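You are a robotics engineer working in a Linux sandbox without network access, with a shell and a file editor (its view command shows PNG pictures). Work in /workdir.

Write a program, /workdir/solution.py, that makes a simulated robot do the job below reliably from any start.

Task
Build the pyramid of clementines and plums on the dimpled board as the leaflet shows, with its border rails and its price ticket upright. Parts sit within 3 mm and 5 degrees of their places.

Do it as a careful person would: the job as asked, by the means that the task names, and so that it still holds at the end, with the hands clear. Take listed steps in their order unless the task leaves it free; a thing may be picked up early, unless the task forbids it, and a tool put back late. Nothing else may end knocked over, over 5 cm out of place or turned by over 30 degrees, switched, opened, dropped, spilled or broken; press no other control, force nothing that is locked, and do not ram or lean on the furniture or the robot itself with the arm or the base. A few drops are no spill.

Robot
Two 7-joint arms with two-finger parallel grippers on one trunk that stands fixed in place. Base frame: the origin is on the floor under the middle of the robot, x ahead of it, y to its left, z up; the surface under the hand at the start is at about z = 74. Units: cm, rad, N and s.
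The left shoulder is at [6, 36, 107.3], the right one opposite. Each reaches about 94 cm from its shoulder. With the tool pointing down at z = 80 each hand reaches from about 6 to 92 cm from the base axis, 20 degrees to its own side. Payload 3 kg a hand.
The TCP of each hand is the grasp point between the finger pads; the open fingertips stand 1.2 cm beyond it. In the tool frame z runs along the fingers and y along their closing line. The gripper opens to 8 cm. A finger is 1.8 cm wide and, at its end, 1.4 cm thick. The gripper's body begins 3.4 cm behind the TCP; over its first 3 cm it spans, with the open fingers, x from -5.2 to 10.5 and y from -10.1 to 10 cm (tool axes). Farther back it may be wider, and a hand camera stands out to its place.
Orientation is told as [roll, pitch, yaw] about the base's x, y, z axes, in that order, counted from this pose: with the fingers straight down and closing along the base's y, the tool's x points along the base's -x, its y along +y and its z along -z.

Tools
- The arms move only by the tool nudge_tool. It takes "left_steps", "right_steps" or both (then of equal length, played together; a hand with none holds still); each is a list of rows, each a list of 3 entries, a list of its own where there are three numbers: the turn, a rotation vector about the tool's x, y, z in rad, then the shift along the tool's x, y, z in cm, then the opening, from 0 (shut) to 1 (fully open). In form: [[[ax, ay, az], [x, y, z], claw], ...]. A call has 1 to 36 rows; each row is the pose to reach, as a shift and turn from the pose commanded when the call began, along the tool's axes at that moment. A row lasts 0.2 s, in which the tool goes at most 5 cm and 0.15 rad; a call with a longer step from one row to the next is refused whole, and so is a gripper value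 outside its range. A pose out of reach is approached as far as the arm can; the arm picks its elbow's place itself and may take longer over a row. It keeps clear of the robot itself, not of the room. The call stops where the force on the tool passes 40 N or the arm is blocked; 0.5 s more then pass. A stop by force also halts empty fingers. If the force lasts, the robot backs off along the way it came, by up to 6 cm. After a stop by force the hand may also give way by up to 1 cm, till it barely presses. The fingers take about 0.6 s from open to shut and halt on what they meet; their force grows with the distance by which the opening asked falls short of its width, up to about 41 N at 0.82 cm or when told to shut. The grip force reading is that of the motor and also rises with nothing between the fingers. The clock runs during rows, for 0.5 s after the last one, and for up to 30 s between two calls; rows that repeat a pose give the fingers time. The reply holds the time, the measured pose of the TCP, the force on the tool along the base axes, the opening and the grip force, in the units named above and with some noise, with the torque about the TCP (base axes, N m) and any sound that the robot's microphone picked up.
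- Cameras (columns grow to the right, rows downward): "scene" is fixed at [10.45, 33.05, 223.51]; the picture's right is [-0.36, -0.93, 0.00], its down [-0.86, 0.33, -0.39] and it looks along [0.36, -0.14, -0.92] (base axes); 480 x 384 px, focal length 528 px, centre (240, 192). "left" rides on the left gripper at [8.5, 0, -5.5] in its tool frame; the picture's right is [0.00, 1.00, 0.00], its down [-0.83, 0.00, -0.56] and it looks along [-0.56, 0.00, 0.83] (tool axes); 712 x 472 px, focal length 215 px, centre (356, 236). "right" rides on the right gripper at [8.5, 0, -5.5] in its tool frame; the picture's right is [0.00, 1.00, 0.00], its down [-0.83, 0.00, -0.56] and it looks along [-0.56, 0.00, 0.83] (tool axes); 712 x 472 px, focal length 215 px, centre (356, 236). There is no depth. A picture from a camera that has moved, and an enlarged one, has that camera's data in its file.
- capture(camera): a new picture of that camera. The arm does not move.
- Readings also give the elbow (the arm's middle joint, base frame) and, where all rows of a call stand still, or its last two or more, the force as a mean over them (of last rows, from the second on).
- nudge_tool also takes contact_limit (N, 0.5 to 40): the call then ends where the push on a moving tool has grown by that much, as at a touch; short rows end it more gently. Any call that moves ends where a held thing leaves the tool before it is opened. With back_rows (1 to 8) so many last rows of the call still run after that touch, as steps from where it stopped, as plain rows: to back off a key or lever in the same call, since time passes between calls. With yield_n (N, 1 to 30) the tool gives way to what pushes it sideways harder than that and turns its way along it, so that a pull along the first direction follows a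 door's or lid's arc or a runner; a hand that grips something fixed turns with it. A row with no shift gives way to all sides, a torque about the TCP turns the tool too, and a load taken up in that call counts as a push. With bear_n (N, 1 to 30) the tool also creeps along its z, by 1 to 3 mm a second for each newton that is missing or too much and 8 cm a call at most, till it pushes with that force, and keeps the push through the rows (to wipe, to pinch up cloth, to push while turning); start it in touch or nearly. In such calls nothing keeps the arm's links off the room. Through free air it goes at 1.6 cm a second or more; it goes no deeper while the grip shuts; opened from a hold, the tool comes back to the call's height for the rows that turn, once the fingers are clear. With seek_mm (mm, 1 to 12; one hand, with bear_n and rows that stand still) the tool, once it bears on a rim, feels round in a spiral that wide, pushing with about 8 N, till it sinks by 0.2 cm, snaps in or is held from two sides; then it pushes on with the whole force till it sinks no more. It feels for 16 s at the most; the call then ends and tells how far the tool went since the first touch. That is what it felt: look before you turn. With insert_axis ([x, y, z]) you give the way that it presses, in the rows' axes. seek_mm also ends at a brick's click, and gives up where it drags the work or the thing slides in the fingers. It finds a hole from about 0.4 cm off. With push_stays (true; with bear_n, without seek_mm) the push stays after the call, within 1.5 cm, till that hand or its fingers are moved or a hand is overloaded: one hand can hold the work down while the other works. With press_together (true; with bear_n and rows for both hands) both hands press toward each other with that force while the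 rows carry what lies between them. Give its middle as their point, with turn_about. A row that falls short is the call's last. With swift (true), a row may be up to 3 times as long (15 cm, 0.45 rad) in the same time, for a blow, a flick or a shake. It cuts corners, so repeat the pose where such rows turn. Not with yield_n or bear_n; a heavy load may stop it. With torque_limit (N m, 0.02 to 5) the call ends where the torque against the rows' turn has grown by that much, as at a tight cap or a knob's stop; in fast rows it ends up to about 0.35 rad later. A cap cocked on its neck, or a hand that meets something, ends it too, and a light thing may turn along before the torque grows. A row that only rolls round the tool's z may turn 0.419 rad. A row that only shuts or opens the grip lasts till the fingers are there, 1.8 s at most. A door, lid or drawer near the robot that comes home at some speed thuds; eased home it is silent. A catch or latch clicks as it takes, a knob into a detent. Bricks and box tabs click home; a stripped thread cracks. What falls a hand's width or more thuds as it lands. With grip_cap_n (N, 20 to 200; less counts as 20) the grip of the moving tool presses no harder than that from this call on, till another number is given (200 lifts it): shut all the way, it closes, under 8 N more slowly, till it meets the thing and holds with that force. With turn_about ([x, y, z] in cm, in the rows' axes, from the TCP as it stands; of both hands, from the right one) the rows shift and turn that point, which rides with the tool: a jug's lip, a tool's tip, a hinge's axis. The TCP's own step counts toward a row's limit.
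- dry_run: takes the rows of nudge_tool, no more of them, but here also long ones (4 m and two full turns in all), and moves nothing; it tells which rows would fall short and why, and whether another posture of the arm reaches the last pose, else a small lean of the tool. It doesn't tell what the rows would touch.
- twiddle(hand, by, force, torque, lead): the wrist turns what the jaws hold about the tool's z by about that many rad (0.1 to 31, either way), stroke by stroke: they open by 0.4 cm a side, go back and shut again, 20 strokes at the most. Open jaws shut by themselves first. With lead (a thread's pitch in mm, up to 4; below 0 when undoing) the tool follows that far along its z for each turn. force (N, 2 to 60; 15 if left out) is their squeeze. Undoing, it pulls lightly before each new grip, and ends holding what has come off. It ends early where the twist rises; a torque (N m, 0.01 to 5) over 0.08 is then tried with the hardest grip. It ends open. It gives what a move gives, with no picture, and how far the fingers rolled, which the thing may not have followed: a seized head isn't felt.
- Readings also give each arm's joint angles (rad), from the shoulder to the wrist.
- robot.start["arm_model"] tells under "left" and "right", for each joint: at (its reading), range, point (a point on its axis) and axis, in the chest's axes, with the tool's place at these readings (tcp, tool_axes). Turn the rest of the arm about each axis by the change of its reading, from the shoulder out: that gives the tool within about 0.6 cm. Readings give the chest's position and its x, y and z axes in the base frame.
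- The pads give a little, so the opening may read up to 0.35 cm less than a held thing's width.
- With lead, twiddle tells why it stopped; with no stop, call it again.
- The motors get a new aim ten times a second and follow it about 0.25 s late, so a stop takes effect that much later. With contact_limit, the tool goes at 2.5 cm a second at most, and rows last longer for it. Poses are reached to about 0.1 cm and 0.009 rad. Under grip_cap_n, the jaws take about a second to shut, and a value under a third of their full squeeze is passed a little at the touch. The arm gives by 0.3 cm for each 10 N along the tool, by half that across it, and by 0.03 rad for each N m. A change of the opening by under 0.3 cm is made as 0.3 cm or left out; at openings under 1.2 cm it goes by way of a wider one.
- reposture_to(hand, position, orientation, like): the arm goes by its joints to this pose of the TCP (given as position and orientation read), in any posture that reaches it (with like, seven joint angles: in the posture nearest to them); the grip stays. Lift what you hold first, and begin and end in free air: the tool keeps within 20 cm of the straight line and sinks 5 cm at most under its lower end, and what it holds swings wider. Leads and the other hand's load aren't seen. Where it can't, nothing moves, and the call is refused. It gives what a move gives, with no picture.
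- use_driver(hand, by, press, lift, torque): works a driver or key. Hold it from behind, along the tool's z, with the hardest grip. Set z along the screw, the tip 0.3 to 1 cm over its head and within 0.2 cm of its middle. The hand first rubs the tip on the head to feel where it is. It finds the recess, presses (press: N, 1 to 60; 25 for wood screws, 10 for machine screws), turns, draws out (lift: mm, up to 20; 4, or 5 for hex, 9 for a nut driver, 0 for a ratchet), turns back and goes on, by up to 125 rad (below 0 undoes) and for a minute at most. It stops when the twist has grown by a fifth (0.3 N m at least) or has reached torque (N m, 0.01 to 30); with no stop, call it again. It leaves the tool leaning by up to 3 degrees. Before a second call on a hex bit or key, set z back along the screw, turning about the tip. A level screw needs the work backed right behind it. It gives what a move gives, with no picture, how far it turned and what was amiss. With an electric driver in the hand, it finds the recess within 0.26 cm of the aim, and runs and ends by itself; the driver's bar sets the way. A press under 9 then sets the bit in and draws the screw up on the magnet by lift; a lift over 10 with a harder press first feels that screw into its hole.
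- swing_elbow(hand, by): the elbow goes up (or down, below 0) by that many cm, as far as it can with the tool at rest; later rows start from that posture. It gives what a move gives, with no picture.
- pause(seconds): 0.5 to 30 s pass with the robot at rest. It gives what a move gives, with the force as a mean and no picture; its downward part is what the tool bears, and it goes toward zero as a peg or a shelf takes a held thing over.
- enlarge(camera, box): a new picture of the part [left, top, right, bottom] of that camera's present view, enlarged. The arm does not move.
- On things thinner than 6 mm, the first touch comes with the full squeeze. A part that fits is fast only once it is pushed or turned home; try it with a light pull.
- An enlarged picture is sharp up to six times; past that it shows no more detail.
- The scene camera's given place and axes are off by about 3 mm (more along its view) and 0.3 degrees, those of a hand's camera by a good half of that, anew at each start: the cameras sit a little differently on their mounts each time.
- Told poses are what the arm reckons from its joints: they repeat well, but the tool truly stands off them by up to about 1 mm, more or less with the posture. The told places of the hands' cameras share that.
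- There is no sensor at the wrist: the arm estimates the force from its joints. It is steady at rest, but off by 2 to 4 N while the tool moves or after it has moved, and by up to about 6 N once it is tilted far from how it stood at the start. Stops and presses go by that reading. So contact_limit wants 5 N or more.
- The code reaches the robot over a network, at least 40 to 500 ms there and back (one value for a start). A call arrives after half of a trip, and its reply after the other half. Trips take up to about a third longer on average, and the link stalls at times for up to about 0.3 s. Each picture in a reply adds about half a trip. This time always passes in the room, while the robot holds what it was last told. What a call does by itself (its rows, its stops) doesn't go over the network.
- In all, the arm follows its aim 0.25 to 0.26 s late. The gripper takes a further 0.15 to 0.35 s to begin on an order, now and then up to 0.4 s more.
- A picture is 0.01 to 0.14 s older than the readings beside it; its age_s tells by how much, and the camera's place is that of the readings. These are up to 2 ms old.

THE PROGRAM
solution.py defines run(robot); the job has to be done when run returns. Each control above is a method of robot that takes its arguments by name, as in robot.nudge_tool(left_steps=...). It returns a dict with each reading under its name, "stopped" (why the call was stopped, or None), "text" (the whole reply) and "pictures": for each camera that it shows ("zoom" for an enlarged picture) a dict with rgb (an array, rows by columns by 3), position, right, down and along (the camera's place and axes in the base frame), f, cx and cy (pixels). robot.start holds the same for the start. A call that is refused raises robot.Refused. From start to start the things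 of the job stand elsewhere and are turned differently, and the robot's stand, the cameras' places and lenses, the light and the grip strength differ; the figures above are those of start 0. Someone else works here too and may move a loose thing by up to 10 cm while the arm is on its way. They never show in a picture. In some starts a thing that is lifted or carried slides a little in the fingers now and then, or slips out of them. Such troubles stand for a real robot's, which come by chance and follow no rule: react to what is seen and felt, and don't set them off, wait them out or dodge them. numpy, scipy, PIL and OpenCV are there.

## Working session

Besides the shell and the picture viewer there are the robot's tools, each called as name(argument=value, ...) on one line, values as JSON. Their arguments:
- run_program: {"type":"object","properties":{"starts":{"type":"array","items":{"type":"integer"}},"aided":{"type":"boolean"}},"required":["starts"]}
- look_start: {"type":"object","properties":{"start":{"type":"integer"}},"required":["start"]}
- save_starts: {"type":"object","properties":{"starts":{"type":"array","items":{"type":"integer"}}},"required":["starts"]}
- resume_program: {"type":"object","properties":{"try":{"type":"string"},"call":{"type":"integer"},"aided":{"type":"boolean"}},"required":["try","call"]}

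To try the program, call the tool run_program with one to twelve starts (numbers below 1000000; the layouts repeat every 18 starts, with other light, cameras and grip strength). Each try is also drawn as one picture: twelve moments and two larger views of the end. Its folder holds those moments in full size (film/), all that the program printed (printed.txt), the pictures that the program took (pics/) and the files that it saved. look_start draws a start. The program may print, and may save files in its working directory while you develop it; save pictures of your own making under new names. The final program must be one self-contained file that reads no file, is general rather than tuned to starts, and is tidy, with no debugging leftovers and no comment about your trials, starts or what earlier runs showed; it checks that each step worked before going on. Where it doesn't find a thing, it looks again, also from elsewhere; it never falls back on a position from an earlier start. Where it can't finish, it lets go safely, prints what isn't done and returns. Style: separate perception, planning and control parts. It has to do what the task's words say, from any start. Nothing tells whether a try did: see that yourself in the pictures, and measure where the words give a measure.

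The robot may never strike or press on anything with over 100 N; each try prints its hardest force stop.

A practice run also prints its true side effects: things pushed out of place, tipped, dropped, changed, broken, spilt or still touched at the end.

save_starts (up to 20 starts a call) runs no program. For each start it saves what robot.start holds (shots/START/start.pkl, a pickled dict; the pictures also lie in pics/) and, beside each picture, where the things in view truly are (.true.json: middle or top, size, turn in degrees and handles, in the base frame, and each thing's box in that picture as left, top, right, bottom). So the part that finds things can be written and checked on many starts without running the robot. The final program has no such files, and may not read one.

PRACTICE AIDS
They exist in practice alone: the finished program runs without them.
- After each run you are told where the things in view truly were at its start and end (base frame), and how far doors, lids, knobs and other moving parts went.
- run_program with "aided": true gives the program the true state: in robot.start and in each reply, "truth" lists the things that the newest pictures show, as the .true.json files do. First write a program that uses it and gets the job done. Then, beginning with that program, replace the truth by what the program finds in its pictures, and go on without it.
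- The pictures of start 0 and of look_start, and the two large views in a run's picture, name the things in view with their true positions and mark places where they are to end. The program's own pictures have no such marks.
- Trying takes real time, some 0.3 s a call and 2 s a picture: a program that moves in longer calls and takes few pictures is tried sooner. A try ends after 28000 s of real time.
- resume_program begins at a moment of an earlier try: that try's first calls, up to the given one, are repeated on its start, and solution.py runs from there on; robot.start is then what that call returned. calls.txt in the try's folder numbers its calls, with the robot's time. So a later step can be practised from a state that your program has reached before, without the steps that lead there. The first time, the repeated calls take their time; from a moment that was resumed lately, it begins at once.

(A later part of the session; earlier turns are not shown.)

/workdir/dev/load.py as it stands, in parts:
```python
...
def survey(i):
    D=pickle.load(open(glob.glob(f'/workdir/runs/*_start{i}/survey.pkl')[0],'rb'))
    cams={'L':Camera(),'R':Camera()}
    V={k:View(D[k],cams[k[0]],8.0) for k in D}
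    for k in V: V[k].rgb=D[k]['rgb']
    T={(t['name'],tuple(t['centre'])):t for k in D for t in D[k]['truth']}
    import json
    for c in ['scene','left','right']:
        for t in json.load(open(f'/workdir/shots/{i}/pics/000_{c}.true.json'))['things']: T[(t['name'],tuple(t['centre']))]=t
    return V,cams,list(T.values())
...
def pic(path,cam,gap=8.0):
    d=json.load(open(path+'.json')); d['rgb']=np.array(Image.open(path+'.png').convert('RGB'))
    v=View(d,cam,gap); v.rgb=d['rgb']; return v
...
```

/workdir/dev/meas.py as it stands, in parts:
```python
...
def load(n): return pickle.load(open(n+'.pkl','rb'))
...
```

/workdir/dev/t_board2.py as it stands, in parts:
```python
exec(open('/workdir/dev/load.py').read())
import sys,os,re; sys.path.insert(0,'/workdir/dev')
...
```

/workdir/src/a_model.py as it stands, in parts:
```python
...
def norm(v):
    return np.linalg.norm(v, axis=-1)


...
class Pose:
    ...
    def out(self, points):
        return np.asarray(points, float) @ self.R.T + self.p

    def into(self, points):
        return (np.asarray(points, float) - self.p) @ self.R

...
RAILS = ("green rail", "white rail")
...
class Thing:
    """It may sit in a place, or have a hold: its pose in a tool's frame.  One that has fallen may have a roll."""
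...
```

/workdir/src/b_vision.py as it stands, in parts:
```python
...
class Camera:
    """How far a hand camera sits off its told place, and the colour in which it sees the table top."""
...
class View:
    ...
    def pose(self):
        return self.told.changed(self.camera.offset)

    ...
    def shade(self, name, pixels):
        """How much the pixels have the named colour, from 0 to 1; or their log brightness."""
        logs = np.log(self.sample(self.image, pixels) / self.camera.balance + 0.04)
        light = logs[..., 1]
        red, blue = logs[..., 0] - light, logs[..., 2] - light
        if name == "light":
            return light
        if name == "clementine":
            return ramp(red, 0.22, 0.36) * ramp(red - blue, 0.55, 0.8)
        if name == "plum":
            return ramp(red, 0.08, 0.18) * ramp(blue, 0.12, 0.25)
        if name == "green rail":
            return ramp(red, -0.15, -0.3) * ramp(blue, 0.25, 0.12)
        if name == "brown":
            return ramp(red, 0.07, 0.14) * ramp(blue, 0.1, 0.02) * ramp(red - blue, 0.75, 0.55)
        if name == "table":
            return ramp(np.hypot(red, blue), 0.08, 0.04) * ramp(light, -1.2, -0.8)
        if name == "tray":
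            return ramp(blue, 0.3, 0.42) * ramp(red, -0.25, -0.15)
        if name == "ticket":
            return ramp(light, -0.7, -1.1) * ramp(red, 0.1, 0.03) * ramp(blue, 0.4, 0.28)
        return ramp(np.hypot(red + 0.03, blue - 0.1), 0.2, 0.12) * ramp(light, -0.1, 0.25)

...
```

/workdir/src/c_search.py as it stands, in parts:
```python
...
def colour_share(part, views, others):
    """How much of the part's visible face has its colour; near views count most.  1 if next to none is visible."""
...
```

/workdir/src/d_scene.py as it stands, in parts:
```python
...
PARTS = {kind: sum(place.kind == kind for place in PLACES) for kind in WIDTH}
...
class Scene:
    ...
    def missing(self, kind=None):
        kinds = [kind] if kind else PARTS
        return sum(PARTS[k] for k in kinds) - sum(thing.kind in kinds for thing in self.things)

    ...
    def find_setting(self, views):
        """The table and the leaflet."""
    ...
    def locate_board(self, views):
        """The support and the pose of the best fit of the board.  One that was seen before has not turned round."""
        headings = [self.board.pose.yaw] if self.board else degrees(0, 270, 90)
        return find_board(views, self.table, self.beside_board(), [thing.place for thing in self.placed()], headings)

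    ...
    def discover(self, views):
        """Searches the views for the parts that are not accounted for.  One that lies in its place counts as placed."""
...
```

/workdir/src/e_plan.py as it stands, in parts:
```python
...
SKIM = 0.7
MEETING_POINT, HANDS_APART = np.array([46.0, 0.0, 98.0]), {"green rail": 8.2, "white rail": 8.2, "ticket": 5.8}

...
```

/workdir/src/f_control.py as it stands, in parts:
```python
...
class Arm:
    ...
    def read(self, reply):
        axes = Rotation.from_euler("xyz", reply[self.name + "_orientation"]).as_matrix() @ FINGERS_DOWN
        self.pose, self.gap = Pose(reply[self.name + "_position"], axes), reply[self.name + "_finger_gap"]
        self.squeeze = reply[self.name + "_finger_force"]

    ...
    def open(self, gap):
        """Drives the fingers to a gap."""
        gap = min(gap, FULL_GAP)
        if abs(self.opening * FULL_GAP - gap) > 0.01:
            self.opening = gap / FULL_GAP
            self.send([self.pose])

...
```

```bash
cd /workdir && cat > dev/t_shots.py <<'E'
exec(open('/workdir/dev/load.py').read())
import sys,os,re
from multiprocessing import Pool
def note(*a): pass
NAME={'green border rail':'green rail','white border rail':'white rail'}
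def one(i):
    cams={'left':Camera(),'right':Camera()}
    V=[pic(f'/workdir/shots/{i}/pics/000_{c}',cams[c]) for c in cams]
    T={(NAME.get(t['name'],t['name']),tuple(t['centre'])) for c in ('scene','left','right') for t in json.load(open(f'/workdir/shots/{i}/pics/000_{c}.true.json'))['things']}
    s=Scene()
    if not s.find_setting(V): return i,'SETTING table %s'%bool(s.table)
    sup,p=s.locate_board(V); s.board=Thing('board',p); s.things.append(s.board)
    b=[c for k,c in T if 'board' in k][0]; be=norm((p.out([0,-1.3,0])-b)[:2])
    s.discover(V); bad=[]; miss=[]
    for t in s.things:
        C=[c for k,c in T if k==t.kind]
        if t.kind in RAILS+('clementine',) and len(C)==PARTS[t.kind]:
            e=min(norm((t.pose.p-c)[:2]) for c in C)
            if e>1.2: bad.append('%s %.1f'%(t.kind[:5],e))
    cs={k:[colour_share(t,V,s.things) for t in s.things if t.kind==k] for k in ('clementine','plum','green rail','white rail')}
    tk=[t for t in s.things if t.kind=='ticket']
    return i,'L%s B%.2f/%.1f miss %s col %s T%s %s'%(s.table.pose.into(s.leaflet.pose.p)[:2].round(1),sup,be,''.join(str(s.missing(k)) for k in PARTS),' '.join('%.1f'%np.median(c) if c else '-' for c in cs.values()),s.table.pose.into(tk[0].pose.p)[:2].round() if tk else '-',' BAD '+str(bad) if bad else '')
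S=sorted(range(int(sys.argv[1]),int(sys.argv[2])),key=lambda i:(i%18,i))
for i,r in Pool(2).imap(one,S): print(i%18,i,re.sub(r' +',' ',r),flush=True)
E
timeout 570 python3 dev/t_shots.py 200 260
```

```text
0 216 L[ 9.4 -0.2] B0.90/0.2 miss 00001 col 1.0 0.9 1.0 0.8 T[11. 28.] 
0 234 L[ 9.6 -0.1] B0.74/2.5 miss 00000 col 1.0 0.9 1.0 0.7 T[11. 28.] BAD ['cleme 1.5']
0 252 L[9.3 0.2] B0.77/0.4 miss 00000 col 1.0 0.9 1.0 1.0 T[10. 29.] 
1 217 L[8.2 4.4] B0.99/0.1 miss 00000 col 1.0 0.7 1.0 1.0 T[13. 33.] BAD ['cleme 1.7']
1 235 L[8.5 4.6] B0.99/0.1 miss 00000 col 1.0 0.9 1.0 1.0 T[13. 33.] 
1 253 SETTING table True
2 200 SETTING table False
2 218 SETTING table False
2 236 SETTING table False
2 254 SETTING table False
3 201 L[9.1 0.4] B0.95/0.1 miss 00020 col 1.0 0.8 1.0 0.9 T[ 8. 34.] 
3 219 L[9.3 0.3] B0.92/0.4 miss 00000 col 1.0 0.8 1.0 1.0 T[ 8. 34.] 
3 237 L[ 9.2 -0.1] B0.84/0.4 miss 00000 col 0.9 0.9 1.0 0.9 T[ 8. 33.] 
3 255 L[ 8.8 -0.1] B0.79/0.2 miss 00000 col 1.0 0.8 1.0 1.0 T[ 8. 33.] 
4 202 L[ 9.4 -0.1] B0.97/0.3 miss 00000 col 1.0 0.8 1.0 1.0 T[11. 35.] BAD ['cleme 1.8']
4 220 L[9.2 0.1] B0.95/0.1 miss 00000 col 1.0 0.8 1.0 1.0 T[11. 35.] 
4 238 L[ 9.4 -0.2] B0.96/0.3 miss 00010 col 1.0 0.8 1.0 1.0 T[11. 35.] BAD ['cleme 1.5']
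4 256 L[ 9.4 -0.2] B0.97/0.3 miss 00000 col 1.0 0.8 1.0 1.0 T[11. 34.] BAD ['cleme 1.4']
5 203 L[10.4 0.7] B0.94/0.1 miss 01000 col 1.0 0.8 1.0 1.0 T[10. 33.] 
5 221 L[10.8 0.2] B0.91/0.1 miss 00000 col 1.0 0.8 1.0 1.0 T[10. 32.] 
5 239 L[10. 0.1] B0.94/0.3 miss 00000 col 1.0 0.8 1.0 1.0 T[10. 32.] 
5 257 L[9.2 0. ] B0.97/0.3 miss 00011 col 1.0 0.9 1.0 1.0 T[ 9. 32.] 
6 204 SETTING table True
6 222 SETTING table False
6 240 L[10.1 14.1] B0.83/0.2 miss 10020 col 1.0 0.9 1.0 1.0 T[ 9. 29.] 
6 258 L[10.1 0.1] B0.97/0.1 miss 10000 col 1.0 0.9 1.0 1.0 T[ 9. 28.] 
7 205 SETTING table False
7 223 SETTING table True
7 241 L[ 8.9 -0.2] B0.89/0.5 miss 20010 col 0.9 0.9 - 0.9 T[10. 32.] 
7 259 SETTING table False
8 206 L[10. 2.] B0.94/0.1 miss 00000 col 1.0 0.8 1.0 1.0 T[10. 35.] BAD ['cleme 1.6']
8 224 L[9.6 3.4] B0.86/0.1 miss 00010 col 0.9 0.8 1.0 1.0 T[ 9. 37.] 
8 242 L[10.1 3.3] B1.00/0.1 miss 00000 col 1.0 0.8 1.0 1.0 T[ 9. 37.] BAD ['cleme 1.7']
9 207 SETTING table False
9 225 L[9.4 0. ] B0.98/0.3 miss 00000 col 1.0 0.8 1.0 1.0 T[19. 29.] 
9 243 SETTING table True
10 208 L[ 9.4 -0.3] B0.99/0.3 miss 00022 col 1.0 0.9 1.0 1.0 T[10. 37.] 
10 226 L[9.4 0.1] B0.84/0.1 miss 00000 col 1.0 0.9 1.0 1.0 T[10. 38.] 
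10 244 L[6.2 0.1] B0.97/0.1 miss 00030 col 1.0 0.9 1.0 1.0 T[ 7. 38.] 
11 209 L[9.3 0.1] B0.99/0.1 miss 00000 col 1.0 0.9 1.0 0.9 T[11. 31.] 
11 227 SETTING table False
11 245 L[ 9. -0.2] B0.91/0.2 miss 00000 col 1.0 0.9 1.0 0.9 T[10. 31.] 
12 210 L[ 9.2 -0.4] B0.89/0.5 miss 10010 col 1.0 0.8 1.0 0.9 T[10. 38.] 
12 228 SETTING table False
12 246 SETTING table False
13 211 SETTING table False
13 229 L[9.3 0.3] B0.94/0.2 miss 20000 col 1.0 0.9 - 0.7 T[ 9. 36.] 
13 247 L[ 8.1 -0. ] B0.79/0.2 miss 00000 col 1.0 0.8 1.0 0.6 T[ 8. 36.] 
14 212 L[ 9.3 -0.1] B0.95/0.1 miss 00010 col 1.0 0.9 1.0 0.9 T[ 9. 39.] 
14 230 L[ 9.1 -0.2] B0.97/0.2 miss 00010 col 1.0 0.8 1.0 0.9 T[ 9. 38.] 
14 248 SETTING table False
15 213 L[5. 0.2] B0.95/0.2 miss 10040 col 1.0 0.9 1.0 1.0 T[ 6. 37.] 
15 231 SETTING table False
15 249 L[3.2 0.3] B0.74/2.4 miss 10020 col 1.0 0.9 1.0 0.9 T[ 4. 37.] 
16 214 SETTING table False
16 232 SETTING table True
16 250 SETTING table False
17 215 SETTING table False
17 233 SETTING table False
17 251 SETTING table False
```

```bash
cd /workdir && ls && wc -l src/* && cat dev/build.py && cat dev/hooks.py
```

```text
bak
dev
pics
runs
shots
solution.py
src
start0
view
   294 src/a_model.py
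   363 src/b_vision.py
   308 src/c_search.py
   205 src/d_scene.py
   465 src/e_plan.py
    96 src/f_control.py
   526 src/g_task.py
  2257 total
import glob,sys
src=''.join(open(f).read() for f in sorted(glob.glob('/workdir/src/*.py')))+open('/workdir/dev/hooks.py').read()
for a in sys.argv[1:]:
    src+= '\nRESTORE=%r\n'%open(a,'rb').read() if a.endswith('.pkl') else '\n'+open(a).read()
compile(src,'s','exec'); open('/workdir/solution.py','w').write(src)


# ---- development hooks ----
import pickle as _pk, os as _os
np.set_printoptions(precision=2, suppress=True, linewidth=250)
_S = {"t": 0.0, "n": 0}
RESTORE = None
def note(*a):
    print("[%d %.0f]" % (_S["n"], _S["t"]), *[round(float(x), 2) if isinstance(x, (float, np.floating)) else x for x in a])
def show(m):
    return "%s yaw %d lean %s gap %.1f hold %s cost %.2f" % (m.stance[:3], np.degrees(m.stance[3]), np.degrees(m.stance[4:]).round(), m.gap, m.hold.p, m.cost)
def trace(arm, reply, goal):
    _S["t"] = reply["t"]
    extra = [l for l in reply["text"].split("\n") if any(w in l for w in ("reach", "ound", "heard"))]
    if reply["stopped"] or extra:
        note("   !", arm.name, (reply["stopped"] or "").replace("the force on the tool ", "").split("hand): ")[-1][:60], [e[:160] for e in extra], "off", arm.pose.p - goal.p, "F", reply[arm.name+"_contact_force"], "gap", arm.gap)
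_M = {1: [], -1: []}
def mounts(arm, view):
    m = CAMERA_MOUNT.inv() @ arm.pose.inv() @ view.told
    _M[arm.side].append([*(arm.pose.inv() @ view.told).p, *np.degrees(rotation_vector(m.R))])
def checkpoint(job):
    T = job.scene.things
    d = dict(table=(job.scene.table.pose.p, job.scene.table.pose.R), cams=[(a.camera.offset, a.camera.balance) for a in job.arms],
             things=[(t.kind, t.pose.p, t.pose.R, PLACES.index(t.place) if t.place else None) for t in T], n=_S["n"], t=_S["t"],
             rolls=[t.roll for t in T], vac=[(v.p, v.R) for v in job.vacated], pulled=job.pulled, last=job.scene.last_seen)
    _pk.dump(d, open("state_%03d.pkl" % _S["n"], "wb"))
    note("== placed", len(job.scene.placed()), "setbacks", job.setbacks, "missing", job.scene.missing())
def restore(job):
    if not RESTORE:
        return False
    d = _pk.loads(RESTORE); s = job.scene
    _S["n"] = d["n"]
    s.table = Thing("table", Pose(*d["table"])); s.things = []
    for k, p, R, pl in d["things"]:
        t = Thing(k, Pose(p, R)); t.place = None if pl is None else PLACES[pl]; s.things.append(t)
    for t, r in zip(s.things, d.get("rolls", [])): t.roll = r
    s.leaflet = [t for t in s.things if t.kind == "leaflet"][0]; s.board = [t for t in s.things if t.kind == "board"][0]
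    job.vacated = [Pose(*v) for v in d.get("vac", [])]; job.pulled = d.get("pulled", 0); s.last_seen = d.get("last")
    for a, (o, b) in zip(job.arms, d["cams"]):
        a.camera.offset, a.camera.balance = o, b
        a.opening = a.gap / 8
    return True
class _Counted:
    def __init__(s, r): s.r = r; s.start = r.start; s.Refused = r.Refused
    def __getattr__(s, k):
        f = getattr(s.r, k)
        def g(**kw):
            _S["n"] += 1
            return f(**kw)
        return g
_run = run
def run(robot):
    import sys
    out = sys.stdout; sys.stdout = open("log.txt", "w", buffering=1)
    try:
        _run(_Counted(robot))
        for k in _M:
            if _M[k]: print("mount", np.median(_M[k], 0), np.std(_M[k], 0))
    finally:
        sys.stdout.close(); sys.stdout = out
        L = open("log.txt").read().split("\n")
        print("\n".join([l[:90] for l in L if any(w in l for w in ("lost", "no route"))][:3] + [l[:100] for l in L if l.startswith(("Not", "The"))]))

    print("SUMMARY", _S["n"], "calls", round(_S["t"]), "s")
_look, _init = Arm.look, Job.__init__
_J = []
def _job_init(self, robot):
    _init(self, robot); _J.append(self)
def _dump_look(arm):
    view = _look(arm); s = _J[-1].scene
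    if s.board:
        d = dict(table=(s.table.pose.p, s.table.pose.R), cams=[(a.camera.offset, a.camera.balance) for a in _J[-1].arms], n=_S["n"], arm=arm.name, gap=arm.gap,
                 things=[(t.kind, t.pose.p, t.pose.R, PLACES.index(t.place) if t.place else None) for t in s.things],
                 rolls=[t.roll for t in s.things], last=s.last_seen, holds=[t.hold and (t.hold.p, t.hold.R) for t in s.things])
        with open("looks.pkl", "ab") as f: _pk.dump(d, f)
    return view
Arm.look, Job.__init__ = _dump_look, _job_init
```

```bash
cd /workdir && cat src/a_model.py src/b_vision.py
```

```text
"""Builds the fruit pyramid of the leaflet: green rails, white rails, nine clementines, four plums,
one clementine and the price ticket.  Lengths are in cm, angles in rad, places in the base frame."""
import functools
import itertools

import cv2
import numpy as np
from scipy.ndimage import gaussian_filter1d
from scipy.optimize import least_squares
from scipy.signal import find_peaks
from scipy.sparse.csgraph import dijkstra
from scipy.spatial.transform import Rotation

# ======================================================================================================
# Model: poses, the shapes of the things and of the hand
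# ======================================================================================================

X, Y, Z = np.eye(3)
FINGERS_DOWN = np.diag([-1.0, 1.0, -1.0])


def turn(vector):
    return Rotation.from_rotvec(vector).as_matrix()


def rotation_vector(axes):
    return Rotation.from_matrix(axes).as_rotvec()


def unit(v):
    return v / (np.linalg.norm(v, axis=-1, keepdims=True) + 1e-12)


def norm(v):
    return np.linalg.norm(v, axis=-1)


def ramp(x, zero, one):
    return np.clip((x - zero) / (one - zero), 0.0, 1.0)


def wrap(angle, period=2 * np.pi):
    return (angle + period / 2) % period - period / 2


class Pose:
    def __init__(self, p=(0, 0, 0), axes=None):
        self.p = np.array(p, float)
        self.R = np.eye(3) if axes is None else 1.5 * axes - 0.5 * axes @ axes.T @ axes  # kept orthonormal

    @staticmethod
    def level(x, y, z, yaw=0.0):
        return Pose((x, y, z), turn(Z * yaw))

    def __matmul__(self, other):
        return Pose(self.R @ other.p + self.p, self.R @ other.R)

    def inv(self):
        return Pose(-self.R.T @ self.p, self.R.T)

    def out(self, points):
        return np.asarray(points, float) @ self.R.T + self.p

    def into(self, points):
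        return (np.asarray(points, float) - self.p) @ self.R

    def shifted(self, shift):
        return Pose(self.p + shift, self.R)

    def changed(self, twist):
        """Shifted by twist[:3] and turned by twist[3:], both along its own axes."""
        return self @ Pose(twist[:3], turn(twist[3:]))

    def levelled(self):
        return Pose.level(*self.p, self.yaw)

    @property
    def yaw(self):
        return float(np.arctan2(self.R[1, 0], self.R[0, 0]))

    @property
    def tilt(self):
        return float(np.arccos(np.clip(self.R[2, 2], -1, 1)))


@functools.lru_cache(None)
def unit_wire(*counts):
    edges = [np.roll(np.stack(np.broadcast_arrays(np.linspace(-1, 1, count), a, b), 1), axis, 1)
             for axis, count in enumerate(counts) for a in (-1, 1) for b in (-1, 1)]
    return np.unique(np.concatenate(edges), axis=0)


class Box:
    def __init__(self, pose, half):
        self.pose, self.half = pose, np.array(half, float)

    @staticmethod
    def span(x, y, z):
        low, high = np.array([sorted(x), sorted(y), sorted(z)], float).T
        return Box(Pose((low + high) / 2), (high - low) / 2)

    def placed(self, pose):
        return Box(pose @ self.pose, self.half)

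    def wire(self, step):
        """Points along the twelve edges."""
        return self.pose.out(self.half * unit_wire(*(2 * self.half / step + 2).astype(int)))

    def probes(self, step=999):
        """Points, and a radius, that stand for the solid where it pokes into another.  A sheet does so with its edges."""
        return self.wire(min(step, 2.0) if self.half.min() < 0.3 else step), 0

    def distance(self, points):
        x, y, z = np.moveaxis(np.abs(self.pose.into(points)) - self.half, -1, 0)
        outside = np.sqrt(np.maximum(x, 0) ** 2 + np.maximum(y, 0) ** 2 + np.maximum(z, 0) ** 2)
        return outside + np.minimum(np.maximum(np.maximum(x, y), z), 0)

    def hides(self, eye, points, grow):
        start, half = self.pose.into(eye), self.half + grow
        ray = self.pose.into(points) - start
        ray = np.where(np.abs(ray) < 1e-9, 1e-9, ray)
        a, b = (-half - start) / ray, (half - start) / ray
        enter, leave = np.minimum(a, b).max(-1), np.maximum(a, b).min(-1)
        return (enter < leave) & (enter < 1) & (leave > 0)


class Ball:
    def __init__(self, centre, radius):
        self.centre, self.radius = np.array(centre, float), radius

    def placed(self, pose):
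        return Ball(pose.out(self.centre), self.radius)

    def probes(self, step=None):
        return self.centre[None], self.radius

    def distance(self, points):
        return norm(points - self.centre) - self.radius

    def hides(self, eye, points, grow):
        ray = points - eye
        t = np.clip((ray @ (self.centre - eye)) / (ray * ray).sum(-1), 0, 1)
        return norm(eye + ray * t[..., None] - self.centre) < self.radius + grow


TABLE_Z = 74.0
TABLE_HALF, TABLE_THICK = (24.5, 60.0), 2.2
FRUIT_R = 2.47

# The board's frame: on the table under the middle dimple, x along the slot, y away from the slot.
BOARD_X, BOARD_Y, BOARD_TOP = (-11.2, 11.2), (-13.8, 11.2), 2.2
DIMPLE_PITCH, DIMPLE_R = 5.6, 1.28
PEG_AT, PEG_R, PEG_TOP = 9.4, 0.4, 5.5
SLOT_Y, SLOT_HALF, SLOT_BLOCK_HALF, SLOT_TOP, SLOT_FLOOR = -12.8, (4.07, 0.23), (4.8, 0.8), 3.4, 2.4

# A rail's, the ticket's and its holder's frame: in the middle of the foot, x along the length.
RAIL_HALF, RAIL_BODY, RAIL_SIDE, RAIL_TOP, HOLE_R = 10.6, 8.3, 1.0, 2.8, 0.46
TICKET_HALF, TICKET_TOP, TICKET_FOOT, TICKET_LEAN = (4.0, 0.17), 5.0, 0.6, 0.1
TEXT_LINES, BLANK_LINES = (2.05, 3.9), (0.6, 1.1, 3.0, 4.7)
HOLDER_HALF, HOLDER_TOP, TRAY_TOP = (5.0, 2.0), 1.5, 1.2

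# The leaflet's frame: in the middle of its front foot, x towards the wall.
LEAFLET_HALF, LEAFLET_SLANT, LEAFLET_LEAN, LEAFLET_DEPTH = 21.05, 30.3, np.radians(20), 14.6
LEAFLET_FACE = Pose((0, 0, 0.2), turn(Y * LEAFLET_LEAN))

FRUITS = ("clementine", "plum")
RAILS = ("green rail", "white rail")
WIDTH = {"green rail": 2 * RAIL_SIDE, "white rail": 2 * RAIL_SIDE, "ticket": 2 * TICKET_HALF[1],
         "clementine": 2 * FRUIT_R, "plum": 2 * FRUIT_R}
HEIGHT = {"green rail": RAIL_TOP, "white rail": RAIL_TOP, "ticket": TICKET_TOP}
DIMPLES = DIMPLE_PITCH * np.array(list(itertools.product((-1, 0, 1), repeat=2)), float)
PEGS = PEG_AT * np.array(list(itertools.product((-1, 1), repeat=2)), float)


def both(half):
    return -half, half


def rail_solids(tab):
    return [Box.span(both(RAIL_BODY), both(RAIL_SIDE), (0, RAIL_TOP)), Box.span(both(RAIL_HALF), both(RAIL_SIDE), tab)]


SOLIDS = {
    "table": [],
    "board": [Box.span(BOARD_X, BOARD_Y, (0, BOARD_TOP)),
              Box.span(both(SLOT_BLOCK_HALF[0]), SLOT_Y + np.array(both(SLOT_BLOCK_HALF[1])), (0, SLOT_TOP))]
    + [Box(Pose((x, y, PEG_TOP / 2)), (PEG_R, PEG_R, PEG_TOP / 2)) for x, y in PEGS],
    "green rail": rail_solids((0, RAIL_TOP / 2)),
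    "white rail": rail_solids((RAIL_TOP / 2, RAIL_TOP)),
    "ticket": [Box.span(both(TICKET_HALF[0]), both(TICKET_HALF[1]), (0, TICKET_TOP))],
    "holder": [Box.span(both(HOLDER_HALF[0]), both(HOLDER_HALF[1]), (0, HOLDER_TOP))],
    "leaflet": [Box.span((0, 0.5), both(LEAFLET_HALF), (0, LEAFLET_SLANT)).placed(LEAFLET_FACE),
                Box.span((7.0, LEAFLET_DEPTH), both(13.0), (0, 18.5))],
    "clementine": [Ball((0, 0, 0), FRUIT_R)],
    "plum": [Ball((0, 0, 0), FRUIT_R)],
}


def height_of(kind, roll):
    """How high a rail or the ticket is once it has rolled over by so many quarter turns."""
    return (WIDTH if roll % 2 else HEIGHT)[kind]


def rolled(kind, roll):
    """From the upright frame to the frame of the foot that it has then."""
    return Pose(Z * height_of(kind, roll) / 2, turn(X * roll * np.pi / 2)) @ Pose(-Z * HEIGHT[kind] / 2)


class Thing:
    """It may sit in a place, or have a hold: its pose in a tool's frame.  One that has fallen may have a roll."""

    def __init__(self, kind, pose, roll=0):
        self.kind, self.pose, self.roll = kind, pose, roll
        self.place = self.hold = None

    @property
    def width(self):
        return height_of(self.kind, self.roll + 1)

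    @property
    def height(self):
        return height_of(self.kind, self.roll)

    @property
    def flat(self):
        return self.kind == "ticket" and self.roll % 2 == 1

    def solids_at(self, pose):
        return [solid.placed(pose @ rolled(self.kind, self.roll) if self.roll else pose) for solid in SOLIDS[self.kind]]

    @property
    def solids(self):
        return self.solids_at(self.pose)

    def gap_to(self, other):
        return min(solid.distance(points).min() - radius
                   for points, radius in (own.probes(1.0) for own in self.solids) for solid in other.solids)


def solids_of(things, but=None):
    return [solid for thing in things if thing is not but for solid in thing.solids]


class Place:
    """Where a part belongs, in the board's frame."""

    def __init__(self, kind, pose):
        self.kind, self.pose = kind, pose

    def miss(self, board, pose):
        """By what distance and angle a part at a pose is off this place; either of its ends may lie either way."""
        off = (board.pose @ self.pose).inv() @ pose
        return norm(off.p), 0.0 if self.kind in FRUITS else max(off.tilt, abs(wrap(off.yaw, np.pi)))


def leaflet_steps():
    """The places of each step of the leaflet, in its order.  The clementines beside the middles of the rails come
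    first, since the fingers need the corners empty for them."""
    first = BOARD_TOP + np.sqrt(FRUIT_R ** 2 - DIMPLE_R ** 2)
    rise = np.sqrt((2 * FRUIT_R) ** 2 - DIMPLE_PITCH ** 2 / 2)
    pockets = itertools.product(both(DIMPLE_PITCH / 2), repeat=2)
    return [[Place("green rail", Pose((0, y, BOARD_TOP))) for y in both(PEG_AT)],
            [Place("white rail", Pose.level(x, 0, BOARD_TOP, np.pi / 2)) for x in both(PEG_AT)],
            [Place("clementine", Pose((x, y, first))) for x, y in DIMPLES if (x == 0) != (y == 0)],
            [Place("clementine", Pose((x, y, first))) for x, y in DIMPLES if (x == 0) == (y == 0)],
            [Place("plum", Pose((x, y, first + rise))) for x, y in pockets],
            [Place("clementine", Pose((0, 0, first + 2 * rise)))],
            [Place("ticket", Pose((0, SLOT_Y, SLOT_FLOOR)))]]


STEPS = leaflet_steps()
PLACES = [place for step in STEPS for place in step]

# The hand, in the tool frame, and the arm.
CAMERA_MOUNT = Pose((8.5, 0, -5.47), np.array([[0, 1, 0], [-0.8268, 0, -0.5625], [-0.5625, 0, 0.8268]]).T)
FULL_GAP, FINGER_TIP = 8.0, 1.25
HAND_BODY = [Box.span(both(2.1), both(9.4), (-4.3, -3.3)), Box.span(both(2.2), both(10.1), (-11.0, -4.2))]
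HAND_OUTLINE = Box.span(both(2.1), both(10.1), (-11.0, -4.0))
HAND_FITTINGS = [Box.span(both(1.6), both(9.3), (-13.6, -11.0)), Box.span((-5.3, 0), both(1.8), (-8.2, -4.3)),
                 Box.span((0, 8.0), both(0.7), (-10.0, -6.6)),
                 Box.span(both(1.7), both(1.3), (-2.5, 0.05)).placed(CAMERA_MOUNT)]
SHOULDER = np.array([6.0, 36.0, 107.3])
WRIST_BACK, WRIST_ASIDE, STRETCH, WRIST_TURN = 20.7, 8.8, (23.0, 71.0), np.radians((-197, 107))


def finger_solids(gap):
    """The fingers in the tool frame: the pad, and the shank that leads outwards from it."""
    parts = []
    for side in (-1, 1):
        inner = gap / 2
        parts.append(Box.span(both(0.9), (side * inner, side * (inner + 1.4)), (-0.6, FINGER_TIP)))
        knee = Pose((0, side * (inner + 1.4), 0.2), turn(X * side * 0.42))
        parts.append(Box.span(both(1.05), (0, -side * 1.1), (-3.7, 0)).placed(knee))
    return parts


# ======================================================================================================
# Perception: pictures, colours and edges
# ======================================================================================================

DARK_INSIDE = np.ones(3) / np.sqrt(3)
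BRIGHT_INSIDE = -DARK_INSIDE
ANY_STEP = np.zeros(3)
GREEN_INSIDE = np.array([1.0, -1.0, 0.0]) * 2.0
RED_INSIDE = -GREEN_INSIDE
ORANGE_INSIDE = np.array([-1.0, 0.3, 0.7])


def told_pose(picture):
    return Pose(picture["position"], np.array([picture["right"], picture["down"], picture["along"]], float).T)


class Camera:
    """How far a hand camera sits off its told place, and the colour in which it sees the table top."""

    def __init__(self):
        self.offset = np.zeros(6)
        self.balance = np.ones(3, np.float32)


class View:
    """One picture of a hand camera."""

    def __init__(self, picture, camera, tool, gap):
        self.told, self.camera, self.f = told_pose(picture), camera, picture["f"]
        self.centre = np.array([picture["cx"], picture["cy"]]) - 0.5
        self.tool, self.hand = tool, [part.placed(tool) for part in finger_solids(gap) + [HAND_OUTLINE]]
        self.image = cv2.GaussianBlur(np.asarray(picture["rgb"], np.float32), (0, 0), 0.7)
        self.image /= np.percentile(self.image[:410, :, 1], 75)
        self.size = np.array(self.image.shape[1::-1])
        self.slopes = [cv2.Sobel(self.image, -1, 1 - k, k, ksize=3, scale=1 / 8) for k in (0, 1)]

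    @property
    def pose(self):
        return self.told.changed(self.camera.offset)

    def project(self, points, pose=None):
        local = (pose or self.pose).into(points)
        return self.centre + self.f * local[..., :2] / np.maximum(local[..., 2:], 1e-3)

    def sees(self, points, solids=(), own=()):
        """Which points lie in the picture, hidden neither by the hand nor by solids nor by their own thing."""
        eye, pixels = self.pose.p, self.project(points)
        seen = ((pixels > 3) & (pixels < self.size - 4)).all(-1)
        for parts, grow in ((self.hand, 0.25), (solids, 0.12), (own, -0.04)):
            for part in parts:
                seen[seen] = ~part.hides(eye, points[seen], grow)
        return seen

    def sample(self, image, pixels):
        pixels = pixels.astype(np.float32)
        return cv2.remap(image, pixels[..., 0], pixels[..., 1], cv2.INTER_LINEAR, borderMode=cv2.BORDER_REPLICATE)

    def shade(self, name, pixels):
        """How much the pixels have the named colour, from 0 to 1; or their log brightness."""
        logs = np.log(self.sample(self.image, pixels) / self.camera.balance + 0.04)
        light = logs[..., 1]
        red, blue = logs[..., 0] - light, logs[..., 2] - light
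        if name == "light":
            return light
        if name == "clementine":
            return ramp(red, 0.22, 0.36) * ramp(red - blue, 0.55, 0.8)
        if name == "plum":
            return ramp(red, 0.08, 0.18) * ramp(blue, 0.12, 0.25)
        if name == "green rail":
            return ramp(red, -0.15, -0.3) * ramp(blue, 0.25, 0.12)
        if name == "brown":
            return ramp(red, 0.07, 0.14) * ramp(blue, 0.1, 0.02) * ramp(red - blue, 0.75, 0.55)
        if name == "table":
            return ramp(np.hypot(red, blue), 0.08, 0.04) * ramp(light, -1.2, -0.8)
        if name == "tray":
            return ramp(blue, 0.3, 0.42) * ramp(red, -0.25, -0.15)
        if name == "ticket":
            return ramp(light, -0.7, -1.1) * ramp(red, 0.1, 0.03) * ramp(blue, 0.4, 0.28)
        return ramp(np.hypot(red + 0.03, blue - 0.1), 0.2, 0.12) * ramp(light, -0.1, 0.25)
< truncated lines 376-379 >
...edges' normals, the pixels found and how strong the edges are there."""
        pixels = self.project(points)
        along = unit(self.project(points + 0.05 * tangents) - pixels)
        normals = along[:, ::-1] * [1, -1]
        normals *= np.where(((self.project(points + 0.05 * outwards) - pixels) * normals).sum(-1) < 0, -1, 1)[:, None]
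        span = np.maximum(reach * self.f / self.pose.into(points)[:, 2], 2.0)
        steps = np.linspace(-1, 1, 41)
        line = pixels[:, None] + normals[:, None] * (span[:, None] * steps)[..., None]
        slope = sum(self.sample(self.slopes[k], line + side * along[:, None]) * normals[:, k, None, None]
                    for k in (0, 1) for side in (-1, 0, 1)) / (3 * self.camera.balance)
        grey = slope.mean(-1, keepdims=True)
        answer = np.where(cues.any(-1)[:, None], (slope * cues[:, None]).sum(-1), norm(grey + 2.5 * (slope - grey)))
        peaks = (answer[:, 1:-1] >= answer[:, :-2]) & (answer[:, 1:-1] > answer[:, 2:])
        best = 1 + np.argmax(peaks * answer[:, 1:-1] * np.exp(-steps[1:-1] ** 2), axis=1)
        rows = np.arange(len(points))
        strength = np.maximum(answer[rows, best], 0) * peaks[rows, best - 1]
        crest = np.maximum(answer - 0.7 * strength[:, None], 0)
        crest *= np.abs(steps - steps[best][:, None]) * span[:, None] < np.maximum(1.5, 0.06 * span[:, None])
        middle = (crest * steps).sum(1) / (crest.sum(1) + 1e-9)
        return normals, pixels + normals * (middle * span)[:, None], strength


class Edges:
    """Points on a thing's edges, in its own frame.  An edge with two faces counts only as an outline."""

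    def __init__(self):
        self.rows = np.zeros((0, 6, 3))

    def add(self, points, tangents, outwards, cue, faces=(0 * X, 0 * X)):
        self.rows = np.concatenate([self.rows, np.stack(np.broadcast_arrays(points, tangents, outwards, cue, *faces), 1)])
        return self

    def line(self, a, b, outward, cue, step, faces=(0 * X, 0 * X)):
        a, b = np.array(a, float), np.array(b, float)
        count = max(2, int(norm(b - a) / step))
        shares = (np.arange(count) + 0.75) / (count + 0.5)
        return self.add(a + shares[:, None] * (b - a), unit(b - a), outward, cue, faces)

    def rectangle(self, x, y, z, cue, step):
        for k, side in enumerate((-1, 1)):
            self.line((x[k], y[0], z), (x[k], y[1], z), side * X, cue, step)
            self.line((x[0], y[k], z), (x[1], y[k], z), side * Y, cue, step)
        return self

    def circle(self, centre, radius, cue, count):
        angles = np.arange(count) * 2 * np.pi / count
        spokes = np.stack([np.cos(angles), np.sin(angles), 0 * angles], 1)
        return self.add(centre + radius * spokes, np.cross(Z, spokes), spokes, cue)

    def prism(self, profile, half, cue, step):
        """The outline of a profile (x, z; anticlockwise) that is drawn out along y."""
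        corners = [np.array([x, 0, z], float) for x, z in profile]
        for before, a, b in zip(np.roll(corners, 1, 0), corners, np.roll(corners, -1, 0)):
            face, last = unit(np.cross(Y, b - a)), unit(np.cross(Y, a - before))
            for side in (-Y, Y):
                self.line(a + side * half, b + side * half, face + side, cue, step, (face, side))
            if last @ (b - a) < 0:
                self.line(a - Y * half, a + Y * half, face + last, cue, min(step, 0.3), (face, last))
        return self

    def placed(self, pose):
        self.rows[:, [0, 1, 2, 4, 5]] = self.rows[:, [0, 1, 2, 4, 5]] @ pose.R.T
        self.rows[:, 0] += pose.p
        return self

    def keep_upper_faces(self):
        self.rows = self.rows[(self.rows[:, 4:, 2] > 0.9).any(1)]
        self.rows[:, 2, 2] = self.rows[:, 4:] = 0

    def facing(self, eye):
        sides = [((eye - self.rows[:, 0]) * self.rows[:, k]).sum(-1) for k in (4, 5)]
        return self.rows[sides[0] * sides[1] <= 0]


def oblong(half, top):
    return [(-half, 0), (half, 0), (half, top), (-half, top)]


def model_edges():
    board = Edges().prism(oblong(BOARD_X[1], BOARD_TOP), np.ptp(BOARD_Y) / 2, RED_INSIDE, 1.0)
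    board.rows[:, 0, 1] += np.mean(BOARD_Y)
    for x, y in DIMPLES:
        board.circle(np.array([x, y, BOARD_TOP]), DIMPLE_R, DARK_INSIDE, 24)
    for half, cue in ((SLOT_BLOCK_HALF, BRIGHT_INSIDE), (SLOT_HALF, DARK_INSIDE)):
        board.rectangle(both(half[0]), SLOT_Y + np.array(both(half[1])), SLOT_TOP, cue, 0.5)
    leaflet = Edges().line(*LEAFLET_FACE.out([-Y * LEAFLET_HALF, Y * LEAFLET_HALF]), -Z, BRIGHT_INSIDE, 0.7)
    for side in (-Y, Y):
        leaflet.line(*LEAFLET_FACE.out([side * LEAFLET_HALF, side * LEAFLET_HALF + Z * LEAFLET_SLANT]), side,
                     BRIGHT_INSIDE, 0.7)
    table = Edges().prism(oblong(TABLE_HALF[0], TABLE_THICK), TABLE_HALF[1], BRIGHT_INSIDE, 1.5)
    table.rows = table.rows[table.rows[:, 0, 0] < TABLE_HALF[0]]
    table.rows[:, 0, 2] -= TABLE_THICK
    return {"board": board, "leaflet": leaflet, "table": table,
            "holder": Edges().prism(oblong(HOLDER_HALF[0], HOLDER_TOP), HOLDER_HALF[1], RED_INSIDE, 0.4)}


def rail_edges(kind, roll):
    """A white rail has the shape of a green one upside down.  Only its upper faces stand out from the table."""
    tab, white = RAIL_TOP / 2, kind == "white rail"
    profile = [(-RAIL_HALF, 0), (RAIL_HALF, 0), (RAIL_HALF, tab), (RAIL_BODY, tab), (RAIL_BODY, RAIL_TOP),
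               (-RAIL_BODY, RAIL_TOP), (-RAIL_BODY, tab), (-RAIL_HALF, tab)]
    roll = (roll + 2 * white) % 4
    edges = Edges().prism(profile, RAIL_SIDE, BRIGHT_INSIDE if white else GREEN_INSIDE, 0.4).placed(rolled(kind, roll))
    if white:
        edges.keep_upper_faces()
    for x in both(PEG_AT) if roll % 2 == 0 else ():
        edges.circle(np.array([x, 0, RAIL_TOP if roll else tab]), HOLE_R, DARK_INSIDE, 20)
    return edges


def ticket_edges(roll):
    """A flat ticket may border on hollows that are darker than itself."""
    edges = Edges().prism(oblong(TICKET_HALF[0], TICKET_TOP), TICKET_HALF[1], ANY_STEP if roll % 2 else DARK_INSIDE, 0.25)
    return edges.placed(rolled("ticket", roll))


EDGES = {(kind, 0): edges for kind, edges in model_edges().items()}
EDGES.update({(kind, roll): rail_edges(kind, roll) for kind in RAILS for roll in range(4)})
EDGES.update({("ticket", roll): ticket_edges(roll) for roll in range(4)})


def edges_from(thing, eye):
    """The rows (point, tangent, outward, cue) of the thing's edges as they face an eye."""
    eye = thing.pose.into(eye)
    if thing.kind not in FRUITS:
        return EDGES[thing.kind, thing.roll].facing(eye)
    share = min(FRUIT_R / norm(eye), 0.95)
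    axes = np.linalg.svd(eye[None])[2][[1, 2, 0]]
    axes[1:] = np.cross(unit(eye), axes[0]), unit(eye)
    cue = ORANGE_INSIDE if thing.kind == "clementine" else ANY_STEP
    rows = Edges().circle(Z * FRUIT_R * share, FRUIT_R * np.sqrt(1 - share ** 2), cue, 48).rows
    rows[:, :3] = rows[:, :3] @ axes
    return rows


class Sighting:
    """The edges of one thing as they were traced in one view."""

    def __init__(self, thing, view, others, reach):
        rows = edges_from(thing, view.pose.p)
        own = [] if thing.kind in FRUITS else thing.solids
        rows = rows[view.sees(thing.pose.out(rows[:, 0]), solids_of(others, thing), own)]
        self.view, self.points, self.count = view, thing.pose.out(rows[:, 0]), len(rows)
        self.crosswise = np.abs(rows[:, 1, 0]) < 0.7
        if self.count:
            self.normals, self.pixels, strength = view.trace(
                self.points, rows[:, 1] @ thing.pose.R.T, rows[:, 2] @ thing.pose.R.T, rows[:, 3], reach)
            self.weights = ramp(strength, 0.01, 0.03)
            self.scale = view.f / view.pose.into(self.points)[:, 2]

    def misses(self, motion, camera_pose):
        """How many pixels each model edge lies off the traced one once the thing has made a motion."""
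        return ((self.view.project(motion.out(self.points), camera_pose) - self.pixels) * self.normals).sum(-1)


ON_A_LEVEL = (3.0, 3.0, 1e-3, 1e-4, 1e-4, 0.3)
NEAR_A_LEVEL = (3.0, 3.0, 0.3, 0.006, 0.006, 0.3)
PROPPED_UP = (3.0, 3.0, 1.0, 1e-4, 0.15, 0.3)
LYING = (3.0, 3.0, 0.5, 0.1, 0.1, 0.3)
ON_PEGS = (0.3, 0.3, 0.3, 0.01, 0.03, 0.03)
IN_A_SLOT = (0.03, 0.1, 0.03, 0.05, 0.003, 0.01)
NO_TURN = (1e-4, 1e-4, 1e-4)
IN_A_POCKET = (0.5, 0.5, 0.3) + NO_TURN
REACHES, SHORT_OF_TEXT = (0.7, 0.45, 0.25, 0.15), (0.35, 0.35, 0.25, 0.15)


def freedom_of(thing):
    """How far a loose thing may well be off."""
    if thing.kind in FRUITS:
        return (1, 1, 0.3) + NO_TURN
    return PROPPED_UP if thing.kind in RAILS and abs(thing.pose.p[2] - TABLE_Z) > 0.05 else ON_A_LEVEL


def carry(thing, riders, pose):
    motion = pose @ thing.pose.inv()
    for member in (thing, *riders):
        member.pose = motion @ member.pose


def fit(thing, views, others, freedom=ON_A_LEVEL, reaches=REACHES, riders=()):
    """Moves the thing, with its riders, onto its edges in the views; freedom tells how far it may well be off along
    and about its own axes.  Returns the share of the edge points in sight that were found, and their number."""
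    start, freedom, twist = thing.pose, np.array(freedom), np.zeros(6)
    for reach in reaches:
        sightings = [s for s in (Sighting(m, view, others, reach) for m in (thing, *riders) for view in views) if s.count]
        if sum(s.count for s in sightings) < 8:
            return 0.0, 0
        weights = np.concatenate([s.weights for s in sightings])
        scales = np.concatenate([s.scale for s in sightings])
        eyes, back = [s.view.pose for s in sightings], thing.pose.inv()

        def misses(t):
            motion = start.changed(t) @ back
            return np.concatenate([s.misses(motion, eye) for s, eye in zip(sightings, eyes)])

        for _ in range(4):
            miss = misses(twist)
            slopes = np.stack([(misses(twist + d) - miss) * 1e4 for d in np.eye(6) * 1e-4], 1)
            trust = weights * np.minimum(scales / 6, 1) ** 2 / (1 + (miss / np.maximum(0.5, 0.25 * reach * scales)) ** 2) ** 2
            twist = twist - np.linalg.solve(slopes.T * trust @ slopes + np.diag(freedom ** -2),
                                            slopes.T * trust @ miss + twist / freedom ** 2)
        carry(thing, riders, start.changed(twist))
    found = weights * (np.abs(misses(twist)) < np.maximum(1.0 if len(views) == 1 else 1.4, 0.07 * scales))
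    share, ends = np.average(found, weights=scales ** 2), np.concatenate([s.crosswise for s in sightings])
    if thing.kind in RAILS and ends.sum() > 4:  # only its ends tell where a rail lies along its length
        share *= min(0.4 + found[ends].mean(), 1)
    return float(share), len(found)


def refit(thing, views, others, freedom, nudges, reaches=REACHES, riders=()):
    """Like fit, but starts again from nudged poses as long as the edges are not found well.  Keeps the best fit."""
    best, start, pose = 0.0, thing.pose, thing.pose
    for nudge in [np.zeros(6), *nudges]:
        carry(thing, riders, start.changed(np.array(nudge, float)))
        support, count = fit(thing, views, others, freedom, reaches, riders)
        if count > 12 and support > best + 0.05:
            best, pose = support, thing.pose
        if best > 0.75:
            break
    carry(thing, riders, pose)
    return best


def fit_edge_on(ticket, view, sunk):
    """A ticket between the fingers is seen edge-on.  How it has slid and swung in its plane shows only in the steps of
    brightness at its three corners in sight; no other step may lie between those, except at the pads.  Points of the
    plane are complex numbers.  sunk is how deep it stands in a slot.  Returns the share of the corners that were found."""
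    grip, eye = (complex(*ticket.pose.into(point)[::2]) for point in (view.tool.p, view.pose.p))
    near = np.sign(eye.real) * TICKET_HALF[0]
    corners = np.array([complex(-near, TICKET_TOP), complex(near, TICKET_TOP), complex(near, sunk)])

    def slid(points, slip):
        return grip + complex(*slip[:2]) + (points - grip) * np.exp(1j * slip[2])

    def bearings(slip):
        return np.angle((slid(corners, slip) - eye) / (grip - eye))

    sweep = np.linspace(-0.9, 0.9, 901)
    line = eye + (grip - eye) * np.exp(1j * sweep)
    points = np.outer(line.real, X) + np.outer(line.imag, Z) + np.outer((-0.06, 0, 0.06), Y)[:, None]
    light = view.sample(view.image, view.project(ticket.pose.out(points))).mean((0, 2)) + 0.04
    steps = np.abs(gaussian_filter1d(light, 2, order=1)) / gaussian_filter1d(light, 15)
    grain = np.median(steps[(sweep > bearings(np.zeros(3)).min()) & (sweep < bearings(np.zeros(3)).max())])
    peaks = [peak for peak in find_peaks(steps, 4 * grain)[0] if abs(sweep[peak]) > 0.13]
    angles, marks = np.append(sweep[peaks], 0), np.append(ramp(steps[peaks], 3 * grain, 8 * grain), 0)
    options = []
    for choice in itertools.product(*([-1, *np.flatnonzero(np.abs(angles[:-1] - at) < 0.2)] for at in bearings(np.zeros(3)))):
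        seen, weights = angles[list(choice)], marks[list(choice)]
        result = least_squares(lambda s: np.append((bearings(s) - seen) * weights / 0.003, s / (0.2, 0.3, 0.06)), np.zeros(3))
        at = bearings(result.x)
        strays = marks @ ((angles > at.min()) & (angles < at.max()) & (np.abs(angles - at[:, None]).min(0) > 0.012))
        options.append((weights.sum() - 0.7 * strays - 0.4 * np.log1p(3 * result.cost) - result.cost / 40, weights.mean(), result.x))
    _, support, slip = max(options, key=lambda option: option[0])
    foot = slid(0, slip)
    ticket.pose = ticket.pose.changed(np.array([foot.real, 0, foot.imag, 0, -slip[2], 0]))
    return float(support)


def calibrate(camera, board, views, others):
    """Finds how the camera sits on its mount from views of the board with the hand turned differently.
    The unknowns are the camera's offset, the board's x, y and yaw, and the arm's own error in each view."""
    doubt = np.array([0.1, 0.1, 0.25, 0.005, 0.005, 0.004, 3.0, 3.0, 0.3] + [0.06, 0.06, 0.06] * len(views))
    start, state = board.pose, np.concatenate([camera.offset, np.zeros(len(doubt) - 6)])
    own = [start] * len(views)
    for reach in (0.6, 0.3, 0.15):
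        sightings = [Sighting(Thing("board", pose), view, [o for o in others if o is not board], reach)
                     for pose, view in zip(own, views)]

        def poses(s):
            return [(start @ Pose.level(s[6], s[7], 0, s[8])).shifted(error) for error in s[9:].reshape(-1, 3)]

        def misses(s):
            parts = [g.misses(new @ old.inv(), g.view.told.changed(s[:6])) * g.weights
                     for g, new, old in zip(sightings, poses(s), own) if g.count]
            return np.concatenate(parts + [1.2 * s / doubt])

        state = least_squares(misses, state, x_scale=doubt, loss="soft_l1", f_scale=0.4).x
        camera.offset, own = state[:6], poses(state)
    board.pose = start @ Pose.level(state[6], state[7], 0, state[8])
```

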